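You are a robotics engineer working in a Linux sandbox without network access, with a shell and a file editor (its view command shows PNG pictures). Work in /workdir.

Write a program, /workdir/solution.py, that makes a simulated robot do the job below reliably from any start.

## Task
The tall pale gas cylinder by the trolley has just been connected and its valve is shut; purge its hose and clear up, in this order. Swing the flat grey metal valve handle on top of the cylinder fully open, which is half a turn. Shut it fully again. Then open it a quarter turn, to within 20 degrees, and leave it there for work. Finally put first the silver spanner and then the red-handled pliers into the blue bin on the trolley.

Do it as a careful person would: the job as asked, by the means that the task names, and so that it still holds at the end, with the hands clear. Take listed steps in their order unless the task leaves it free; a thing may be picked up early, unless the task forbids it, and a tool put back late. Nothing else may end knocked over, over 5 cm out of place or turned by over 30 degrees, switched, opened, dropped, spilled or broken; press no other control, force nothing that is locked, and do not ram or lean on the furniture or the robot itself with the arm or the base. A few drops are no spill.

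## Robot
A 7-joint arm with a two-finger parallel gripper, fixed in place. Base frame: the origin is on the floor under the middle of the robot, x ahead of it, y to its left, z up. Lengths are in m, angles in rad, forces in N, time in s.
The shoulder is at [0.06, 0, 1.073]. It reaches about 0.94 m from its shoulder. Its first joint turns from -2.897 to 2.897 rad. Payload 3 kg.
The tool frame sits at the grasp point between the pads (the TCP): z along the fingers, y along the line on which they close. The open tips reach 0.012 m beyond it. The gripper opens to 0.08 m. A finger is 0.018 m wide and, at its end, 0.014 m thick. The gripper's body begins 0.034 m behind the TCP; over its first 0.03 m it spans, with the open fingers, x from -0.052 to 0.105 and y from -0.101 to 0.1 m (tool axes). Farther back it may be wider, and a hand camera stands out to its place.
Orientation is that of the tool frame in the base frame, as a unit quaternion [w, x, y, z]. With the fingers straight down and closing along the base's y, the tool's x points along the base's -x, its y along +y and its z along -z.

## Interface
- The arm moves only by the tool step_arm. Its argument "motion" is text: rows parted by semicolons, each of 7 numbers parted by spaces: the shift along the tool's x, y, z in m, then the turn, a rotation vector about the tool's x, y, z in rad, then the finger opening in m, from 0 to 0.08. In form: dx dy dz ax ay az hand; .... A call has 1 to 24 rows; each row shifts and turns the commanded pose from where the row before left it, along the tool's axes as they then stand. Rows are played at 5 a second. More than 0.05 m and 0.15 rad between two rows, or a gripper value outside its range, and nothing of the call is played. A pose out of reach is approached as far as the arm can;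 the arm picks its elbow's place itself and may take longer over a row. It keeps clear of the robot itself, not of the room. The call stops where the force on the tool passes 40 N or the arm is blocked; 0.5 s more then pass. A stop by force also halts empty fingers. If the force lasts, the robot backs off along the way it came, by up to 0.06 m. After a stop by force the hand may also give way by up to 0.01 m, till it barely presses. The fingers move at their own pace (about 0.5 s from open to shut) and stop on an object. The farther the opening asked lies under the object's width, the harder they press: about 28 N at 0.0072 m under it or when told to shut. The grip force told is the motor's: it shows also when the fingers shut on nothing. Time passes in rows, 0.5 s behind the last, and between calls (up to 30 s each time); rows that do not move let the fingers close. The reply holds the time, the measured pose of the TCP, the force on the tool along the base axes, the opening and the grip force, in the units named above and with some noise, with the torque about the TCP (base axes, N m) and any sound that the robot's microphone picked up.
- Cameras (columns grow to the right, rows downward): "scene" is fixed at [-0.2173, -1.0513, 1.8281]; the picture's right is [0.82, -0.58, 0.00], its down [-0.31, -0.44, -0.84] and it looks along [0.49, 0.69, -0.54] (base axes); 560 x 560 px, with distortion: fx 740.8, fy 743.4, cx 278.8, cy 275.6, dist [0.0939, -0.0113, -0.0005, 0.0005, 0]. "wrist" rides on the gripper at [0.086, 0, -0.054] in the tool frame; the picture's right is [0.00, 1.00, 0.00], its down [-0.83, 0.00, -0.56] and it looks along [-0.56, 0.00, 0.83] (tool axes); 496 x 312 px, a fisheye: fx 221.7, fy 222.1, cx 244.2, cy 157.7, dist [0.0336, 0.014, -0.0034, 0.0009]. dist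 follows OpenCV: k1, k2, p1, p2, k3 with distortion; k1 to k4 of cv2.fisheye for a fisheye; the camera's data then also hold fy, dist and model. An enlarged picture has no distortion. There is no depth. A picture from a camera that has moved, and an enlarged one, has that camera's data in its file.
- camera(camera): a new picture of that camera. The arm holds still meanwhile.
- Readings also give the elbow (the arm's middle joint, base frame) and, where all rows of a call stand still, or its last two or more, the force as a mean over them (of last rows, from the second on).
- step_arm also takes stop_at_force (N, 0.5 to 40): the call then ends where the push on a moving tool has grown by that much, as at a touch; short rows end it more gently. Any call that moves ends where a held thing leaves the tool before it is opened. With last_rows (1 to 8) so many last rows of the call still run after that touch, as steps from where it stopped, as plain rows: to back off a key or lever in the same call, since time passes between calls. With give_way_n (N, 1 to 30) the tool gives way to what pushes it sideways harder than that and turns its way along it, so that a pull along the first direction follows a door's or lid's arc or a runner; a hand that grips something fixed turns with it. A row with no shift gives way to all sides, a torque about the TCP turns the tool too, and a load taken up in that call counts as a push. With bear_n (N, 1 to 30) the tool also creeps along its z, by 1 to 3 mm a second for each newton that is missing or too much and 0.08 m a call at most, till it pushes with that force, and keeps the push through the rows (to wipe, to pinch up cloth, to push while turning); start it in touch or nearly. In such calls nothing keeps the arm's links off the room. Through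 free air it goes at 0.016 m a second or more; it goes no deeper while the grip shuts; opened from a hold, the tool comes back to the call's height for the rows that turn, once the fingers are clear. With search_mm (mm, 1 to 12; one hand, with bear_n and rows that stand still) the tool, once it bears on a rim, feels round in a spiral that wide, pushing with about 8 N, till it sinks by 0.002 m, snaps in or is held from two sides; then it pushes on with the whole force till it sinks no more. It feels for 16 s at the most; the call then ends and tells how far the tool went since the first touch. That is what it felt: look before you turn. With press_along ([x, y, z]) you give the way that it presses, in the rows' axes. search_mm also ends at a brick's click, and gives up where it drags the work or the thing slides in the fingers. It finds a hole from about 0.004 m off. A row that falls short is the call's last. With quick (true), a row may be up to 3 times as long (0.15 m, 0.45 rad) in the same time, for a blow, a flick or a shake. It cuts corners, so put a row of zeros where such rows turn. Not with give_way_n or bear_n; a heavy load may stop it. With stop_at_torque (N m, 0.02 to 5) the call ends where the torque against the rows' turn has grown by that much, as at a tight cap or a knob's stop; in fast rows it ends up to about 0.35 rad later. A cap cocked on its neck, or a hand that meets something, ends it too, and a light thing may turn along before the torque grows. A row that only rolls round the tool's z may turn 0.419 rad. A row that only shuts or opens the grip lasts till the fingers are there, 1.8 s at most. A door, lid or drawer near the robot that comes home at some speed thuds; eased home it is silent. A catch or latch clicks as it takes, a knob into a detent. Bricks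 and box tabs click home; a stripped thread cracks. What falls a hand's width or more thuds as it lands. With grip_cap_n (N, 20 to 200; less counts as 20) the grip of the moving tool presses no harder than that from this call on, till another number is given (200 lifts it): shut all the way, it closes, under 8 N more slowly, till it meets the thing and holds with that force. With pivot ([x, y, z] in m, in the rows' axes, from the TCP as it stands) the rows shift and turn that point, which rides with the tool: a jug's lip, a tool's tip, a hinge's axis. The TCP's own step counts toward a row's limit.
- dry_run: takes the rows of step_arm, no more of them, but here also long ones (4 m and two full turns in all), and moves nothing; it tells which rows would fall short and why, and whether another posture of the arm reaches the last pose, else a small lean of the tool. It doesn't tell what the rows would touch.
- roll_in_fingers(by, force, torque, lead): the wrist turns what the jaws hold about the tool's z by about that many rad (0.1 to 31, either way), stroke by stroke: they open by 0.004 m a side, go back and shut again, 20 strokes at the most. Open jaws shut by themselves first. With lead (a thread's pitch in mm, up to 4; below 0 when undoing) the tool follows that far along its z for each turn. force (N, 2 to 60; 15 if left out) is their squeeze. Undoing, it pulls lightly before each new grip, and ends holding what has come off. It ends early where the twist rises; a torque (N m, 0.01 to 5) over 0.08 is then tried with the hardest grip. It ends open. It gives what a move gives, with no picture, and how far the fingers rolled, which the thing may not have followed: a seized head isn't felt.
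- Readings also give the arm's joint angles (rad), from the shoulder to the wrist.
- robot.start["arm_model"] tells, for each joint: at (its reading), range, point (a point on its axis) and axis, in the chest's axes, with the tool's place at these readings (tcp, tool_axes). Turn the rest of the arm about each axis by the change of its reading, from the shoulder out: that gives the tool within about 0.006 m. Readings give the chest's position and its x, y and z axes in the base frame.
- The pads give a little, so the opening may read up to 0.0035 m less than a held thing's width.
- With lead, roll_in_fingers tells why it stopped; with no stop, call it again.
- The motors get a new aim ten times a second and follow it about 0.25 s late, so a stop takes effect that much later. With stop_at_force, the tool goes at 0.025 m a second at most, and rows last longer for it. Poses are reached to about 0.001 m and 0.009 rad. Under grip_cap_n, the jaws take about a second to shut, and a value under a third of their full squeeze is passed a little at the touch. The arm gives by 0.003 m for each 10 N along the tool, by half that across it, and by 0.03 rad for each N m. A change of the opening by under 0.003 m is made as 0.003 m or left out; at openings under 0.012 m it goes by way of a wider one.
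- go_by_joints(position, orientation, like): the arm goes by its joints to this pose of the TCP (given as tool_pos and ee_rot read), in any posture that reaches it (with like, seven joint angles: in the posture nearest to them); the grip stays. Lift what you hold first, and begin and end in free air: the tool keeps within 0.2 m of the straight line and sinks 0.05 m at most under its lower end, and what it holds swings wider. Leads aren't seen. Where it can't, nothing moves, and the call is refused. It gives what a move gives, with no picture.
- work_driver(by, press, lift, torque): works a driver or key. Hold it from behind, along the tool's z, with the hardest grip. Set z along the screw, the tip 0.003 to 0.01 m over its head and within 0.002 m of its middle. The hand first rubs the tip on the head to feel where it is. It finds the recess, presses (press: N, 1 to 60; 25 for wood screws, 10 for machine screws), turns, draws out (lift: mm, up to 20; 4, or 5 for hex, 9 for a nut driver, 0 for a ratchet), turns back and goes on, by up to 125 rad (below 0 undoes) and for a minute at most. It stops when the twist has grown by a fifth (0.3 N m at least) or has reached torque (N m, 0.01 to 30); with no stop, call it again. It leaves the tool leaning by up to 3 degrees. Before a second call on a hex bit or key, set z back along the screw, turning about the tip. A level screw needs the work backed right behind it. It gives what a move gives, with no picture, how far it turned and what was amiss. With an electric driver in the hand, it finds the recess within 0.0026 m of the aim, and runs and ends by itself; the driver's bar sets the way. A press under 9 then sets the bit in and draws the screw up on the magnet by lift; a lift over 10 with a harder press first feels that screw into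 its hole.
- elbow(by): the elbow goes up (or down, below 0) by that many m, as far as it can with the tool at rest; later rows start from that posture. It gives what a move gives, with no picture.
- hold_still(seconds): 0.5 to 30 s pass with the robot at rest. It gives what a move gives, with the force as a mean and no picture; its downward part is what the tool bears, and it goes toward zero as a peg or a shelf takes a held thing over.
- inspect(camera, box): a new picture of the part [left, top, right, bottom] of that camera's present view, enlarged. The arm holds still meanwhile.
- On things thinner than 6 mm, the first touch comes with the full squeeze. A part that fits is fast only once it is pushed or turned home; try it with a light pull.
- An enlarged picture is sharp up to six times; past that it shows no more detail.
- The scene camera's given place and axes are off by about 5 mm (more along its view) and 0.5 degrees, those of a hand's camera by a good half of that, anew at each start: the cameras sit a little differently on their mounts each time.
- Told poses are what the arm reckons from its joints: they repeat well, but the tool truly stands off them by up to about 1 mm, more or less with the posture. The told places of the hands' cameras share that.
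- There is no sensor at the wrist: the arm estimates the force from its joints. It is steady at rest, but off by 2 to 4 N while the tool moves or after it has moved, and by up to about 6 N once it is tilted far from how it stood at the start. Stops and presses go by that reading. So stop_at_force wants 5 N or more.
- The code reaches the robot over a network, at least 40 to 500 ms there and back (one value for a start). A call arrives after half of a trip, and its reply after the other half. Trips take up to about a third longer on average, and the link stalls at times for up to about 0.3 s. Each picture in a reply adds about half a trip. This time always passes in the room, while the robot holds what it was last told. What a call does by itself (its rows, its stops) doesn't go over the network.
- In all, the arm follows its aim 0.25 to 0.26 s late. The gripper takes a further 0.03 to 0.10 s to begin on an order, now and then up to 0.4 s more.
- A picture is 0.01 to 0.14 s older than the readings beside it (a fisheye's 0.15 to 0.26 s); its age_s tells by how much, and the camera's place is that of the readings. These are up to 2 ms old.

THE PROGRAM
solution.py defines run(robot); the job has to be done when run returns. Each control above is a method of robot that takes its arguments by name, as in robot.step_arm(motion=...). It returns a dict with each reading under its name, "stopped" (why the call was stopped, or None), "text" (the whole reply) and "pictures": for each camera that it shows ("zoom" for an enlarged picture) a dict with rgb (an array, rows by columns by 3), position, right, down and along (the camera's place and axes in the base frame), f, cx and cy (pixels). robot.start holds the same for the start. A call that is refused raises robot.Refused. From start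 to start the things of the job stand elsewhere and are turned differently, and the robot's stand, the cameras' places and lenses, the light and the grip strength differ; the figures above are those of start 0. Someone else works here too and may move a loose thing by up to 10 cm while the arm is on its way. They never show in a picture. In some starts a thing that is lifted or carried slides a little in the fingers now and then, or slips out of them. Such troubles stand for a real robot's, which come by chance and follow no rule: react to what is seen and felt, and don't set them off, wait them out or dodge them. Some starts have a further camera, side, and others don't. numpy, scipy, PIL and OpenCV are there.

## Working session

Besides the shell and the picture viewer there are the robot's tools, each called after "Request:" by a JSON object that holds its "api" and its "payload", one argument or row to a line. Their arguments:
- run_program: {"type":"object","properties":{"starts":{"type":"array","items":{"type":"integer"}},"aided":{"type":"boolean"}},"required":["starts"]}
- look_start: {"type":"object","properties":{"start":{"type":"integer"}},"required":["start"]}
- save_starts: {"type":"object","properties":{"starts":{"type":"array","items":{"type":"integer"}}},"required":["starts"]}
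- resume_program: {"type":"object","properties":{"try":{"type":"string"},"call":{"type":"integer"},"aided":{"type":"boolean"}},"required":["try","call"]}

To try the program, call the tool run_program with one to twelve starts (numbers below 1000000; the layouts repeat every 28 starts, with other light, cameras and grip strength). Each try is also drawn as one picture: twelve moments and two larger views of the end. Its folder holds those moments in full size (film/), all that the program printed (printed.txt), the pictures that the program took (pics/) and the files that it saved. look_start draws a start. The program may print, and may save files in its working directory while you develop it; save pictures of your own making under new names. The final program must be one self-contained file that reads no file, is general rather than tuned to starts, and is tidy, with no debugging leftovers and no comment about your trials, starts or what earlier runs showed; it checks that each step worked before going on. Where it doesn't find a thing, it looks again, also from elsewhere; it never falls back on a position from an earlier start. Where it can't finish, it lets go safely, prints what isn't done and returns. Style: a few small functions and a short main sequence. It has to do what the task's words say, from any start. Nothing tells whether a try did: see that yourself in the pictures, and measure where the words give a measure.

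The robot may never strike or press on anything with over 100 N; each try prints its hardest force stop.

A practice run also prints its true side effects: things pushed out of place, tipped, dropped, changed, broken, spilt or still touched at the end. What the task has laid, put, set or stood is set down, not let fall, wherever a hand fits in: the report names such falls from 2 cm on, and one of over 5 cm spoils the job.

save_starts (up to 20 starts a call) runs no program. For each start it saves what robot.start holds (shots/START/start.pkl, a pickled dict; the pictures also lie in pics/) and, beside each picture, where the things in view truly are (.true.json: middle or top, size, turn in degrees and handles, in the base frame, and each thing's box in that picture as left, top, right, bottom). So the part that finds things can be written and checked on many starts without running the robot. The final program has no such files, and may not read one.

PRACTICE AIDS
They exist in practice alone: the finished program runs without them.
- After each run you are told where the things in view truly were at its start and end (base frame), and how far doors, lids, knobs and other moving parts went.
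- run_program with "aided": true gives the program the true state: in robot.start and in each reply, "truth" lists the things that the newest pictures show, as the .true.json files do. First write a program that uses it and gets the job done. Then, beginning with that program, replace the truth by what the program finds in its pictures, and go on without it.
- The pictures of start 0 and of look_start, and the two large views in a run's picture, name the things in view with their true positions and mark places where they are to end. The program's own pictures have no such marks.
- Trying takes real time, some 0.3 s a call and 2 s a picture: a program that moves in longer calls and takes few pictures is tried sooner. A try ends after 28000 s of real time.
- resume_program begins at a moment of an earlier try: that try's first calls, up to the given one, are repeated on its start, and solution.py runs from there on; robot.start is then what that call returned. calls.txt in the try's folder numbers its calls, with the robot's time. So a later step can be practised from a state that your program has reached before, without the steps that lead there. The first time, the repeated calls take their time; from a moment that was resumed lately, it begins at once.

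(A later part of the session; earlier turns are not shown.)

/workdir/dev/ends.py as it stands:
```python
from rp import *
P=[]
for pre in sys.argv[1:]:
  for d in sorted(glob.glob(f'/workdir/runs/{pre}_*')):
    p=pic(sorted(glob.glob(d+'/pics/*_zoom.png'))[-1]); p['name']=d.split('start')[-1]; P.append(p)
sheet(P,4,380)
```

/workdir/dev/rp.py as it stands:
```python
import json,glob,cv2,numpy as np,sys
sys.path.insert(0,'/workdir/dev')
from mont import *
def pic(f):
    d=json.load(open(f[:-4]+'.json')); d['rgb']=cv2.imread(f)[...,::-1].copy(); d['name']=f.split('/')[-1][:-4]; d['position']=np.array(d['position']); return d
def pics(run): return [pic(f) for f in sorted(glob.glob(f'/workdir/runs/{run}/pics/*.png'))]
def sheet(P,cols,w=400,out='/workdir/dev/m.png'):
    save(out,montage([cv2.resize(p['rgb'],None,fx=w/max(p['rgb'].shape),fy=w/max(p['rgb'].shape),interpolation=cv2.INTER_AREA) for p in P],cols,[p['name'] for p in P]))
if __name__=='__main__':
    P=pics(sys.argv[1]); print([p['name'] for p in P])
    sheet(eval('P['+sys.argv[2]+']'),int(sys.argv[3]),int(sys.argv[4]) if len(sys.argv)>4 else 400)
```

```bash
cd /workdir/dev; python ends.py 070 071; cat ../runs/07[01]_*/printed.txt; for r in 070_start195 071_start201; do echo == $r; python - <<E
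L=[l.split() for l in open('../runs/$r/calls.txt')]
p=0
for l in L:
    t=float(l[1])
    if int(l[0])>150: print(l[0]+l[3][0]+'%.1f'%(t-p),end=' ')
    p=t
print()
E
done
```

```text
== 070_start195
151i0.1 152h7.5 153i0.1 154h12.6 155i0.1 156s7.3 157g2.4 158g2.5 159g1.7 160s3.3 161h1.1 162i0.1 163s5.7 164h1.1 165i0.1 166s3.2 167s5.4 168s1.3 169s0.7 170s0.8 171s1.8 172s3.0 173s1.6 174g13.0 175g1.2 176g2.0 177s5.4 178s2.4 179s4.6 180s1.5 181s1.8 182s3.1 183g3.1 184h1.1 185i0.1 186h3.5 187i0.1 188h5.9 189i0.1 190h12.6 191i0.1 192s6.8 193g2.4 194g2.6 195g2.0 196s3.2 197h1.1 198i0.1 199s5.6 200h1.1 201i0.1 202s2.9 203s5.4 204s1.1 205s0.8 206s0.8 207s1.8 208s3.0 209s1.6 210g1.8 211s1.6 212s1.8 213s0.8 214g2.7 215h1.1 216i0.1 217h3.2 218i0.1 219g7.1 220h1.1 221i0.0 222h12.6 223i0.1 224s7.1 225g2.4 226g1.8 227g1.7 228s3.0 229h1.1 230i0.1 231s7.9 232h1.1 233i0.1 234s5.3 235s5.3 236s1.4 237s0.7 238s0.8 239s1.8 240s3.0 241s1.6 242g9.1 243g5.6 244g2.3 245s6.1 246s2.4 247s4.7 248s1.5 249s1.8 250s3.0 251g3.8 252h1.1 253i0.1 254h3.1 255i0.1 256h10.6 257i0.1 258s6.6 259g2.4 260g2.3 261g1.9 262s3.0 263h1.0 264i0.1 265s7.9 266h1.1 267i0.0 268s5.4 269s5.4 270s1.4 271s0.8 272s0.8 273s2.0 274s3.2 275s1.6 276s2.0 277s0.8 278g3.0 279h1.1 280i0.0 281h2.9 282i0.1 283h10.9 284i0.0 285s6.7 286g2.4 287g2.2 288g1.6 289s3.2 290h1.1 291i0.1 292s7.5 293h1.1 294i0.1 295s5.7 296s5.4 297s1.2 298s0.8 299s1.8 300s3.0 301s1.6 302g1.6 303g5.0 304g2.1 305h1.1 306i0.1 307s4.4 308h1.1 309i0.1 310s5.6 311s5.5 312s1.5 313s2.2 314s2.0 315s1.6 316g3.7 317h1.1 318i0.1 319h3.1 320i0.1 321g14.9 
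== 071_start201
151i0.2 152s1.4 153s2.0 154g2.4 155g5.1 156h1.1 157i0.1 158h7.4 159i0.1 160h12.0 161i0.1 162s7.6 163g2.4 164g1.4 165g2.2 166s3.2 167h1.1 168i0.1 169s6.6 170h1.1 171i0.1 172s3.1 173s5.4 174s1.2 175s0.8 176s0.9 177s1.8 178s3.0 179s1.6 180g2.1 181g1.8 182g2.0 183h1.1 184i0.1 185s4.5 186h1.1 187i0.1 188s5.6 189s2.9 190s3.2 191s1.9 192s1.4 193g3.6 194h1.1 195i0.1 196h3.4 197i0.2 198g6.9 199h1.1 200i0.1 201h12.3 202i0.1 203s6.7 204g2.5 205g2.6 206g1.6 207s3.1 208h1.1 209i0.1 210s7.9 211h1.1 212i0.1 213s5.2 214s5.4 215s1.4 216s0.8 217s0.9 218s1.8 219s3.0 220s1.6 221g9.1 222g1.8 223g2.6 224s6.1 225s2.5 226s4.4 227s1.6 228s2.3 229s3.0 230g2.6 231h1.1 232i0.1 233h3.2 234i0.1 235h10.3 236i0.1 237s6.9 238g2.5 239g3.7 240g2.3 241s3.2 242h1.3 243i0.1 244s8.0 245h1.1 246i0.1 247s5.5 248s5.4 249s1.1 250s0.8 251s0.8 252s1.8 253s3.0 254s1.7 255g2.3 256g2.6 257g1.4 258h1.1 259i0.2 260s4.7 261h1.1 262i0.1 263s5.6 264s3.5 265s1.0 266s1.8 267s1.4 268g2.4 269h1.1 270i0.1 271h3.2 272i0.2 273g16.0 
```

View /workdir/dev/m.png

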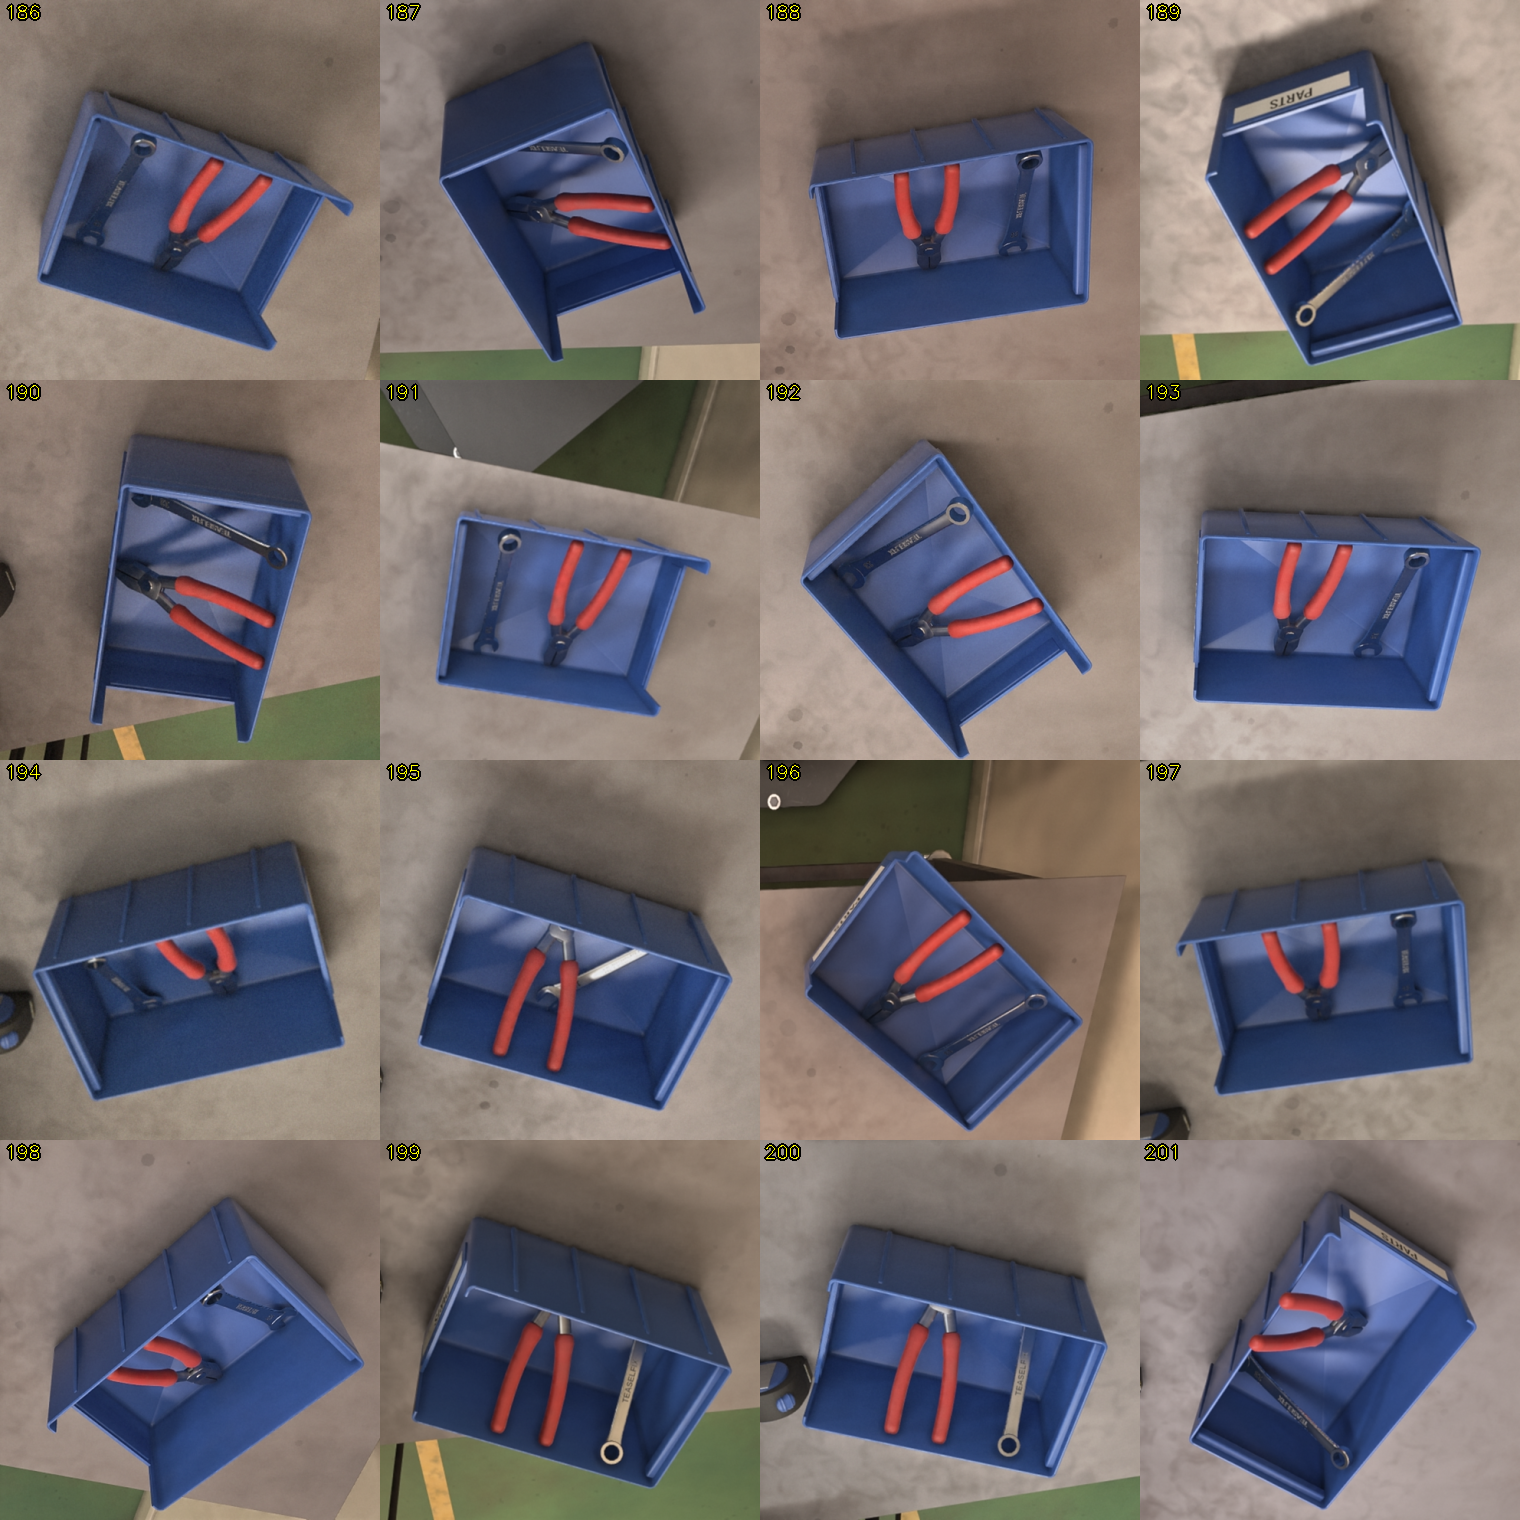

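```bash
cd /workdir; cmp solution.py runs/071_start201/solution.py && cmp solution.py runs/053_start174/solution.py && echo "same file as tested"; grep -n -i -E "open\(|truth|pickle|imread|imwrite|sleep|print\(" solution.py; python -m pyflakes solution.py 2>&1 | head -5; python - <<'E'
import glob,re
n=0
for d in sorted(glob.glob('runs/053_*')+glob.glob('runs/07[01]_*')):
    L=[l.split() for l in open(d+'/calls.txt')]
    T=[float(l[1]) for l in L]; K=''.join(l[3][0] for l in L); D=[0]+[b-a for a,b in zip(T,T[1:])]
    # the fingers opened with the hand already at carrying height: the rise after it has no length
    hits=[m.start()+1 for m in re.finditer('(?<=ss)sghi',K) if m.start()>160 and D[m.start()]<1.15]
    if hits: n+=1; print(d[-3:],hits)
print(n)
E
```

```text
same file as tested
1230:        print(f"Not done: {', '.join(left)} ({reason}).")
python3.13: No module named pyflakes
175 [175]
176 [272, 365]
179 [206]
182 [265, 321]
195 [213, 277]
5
```

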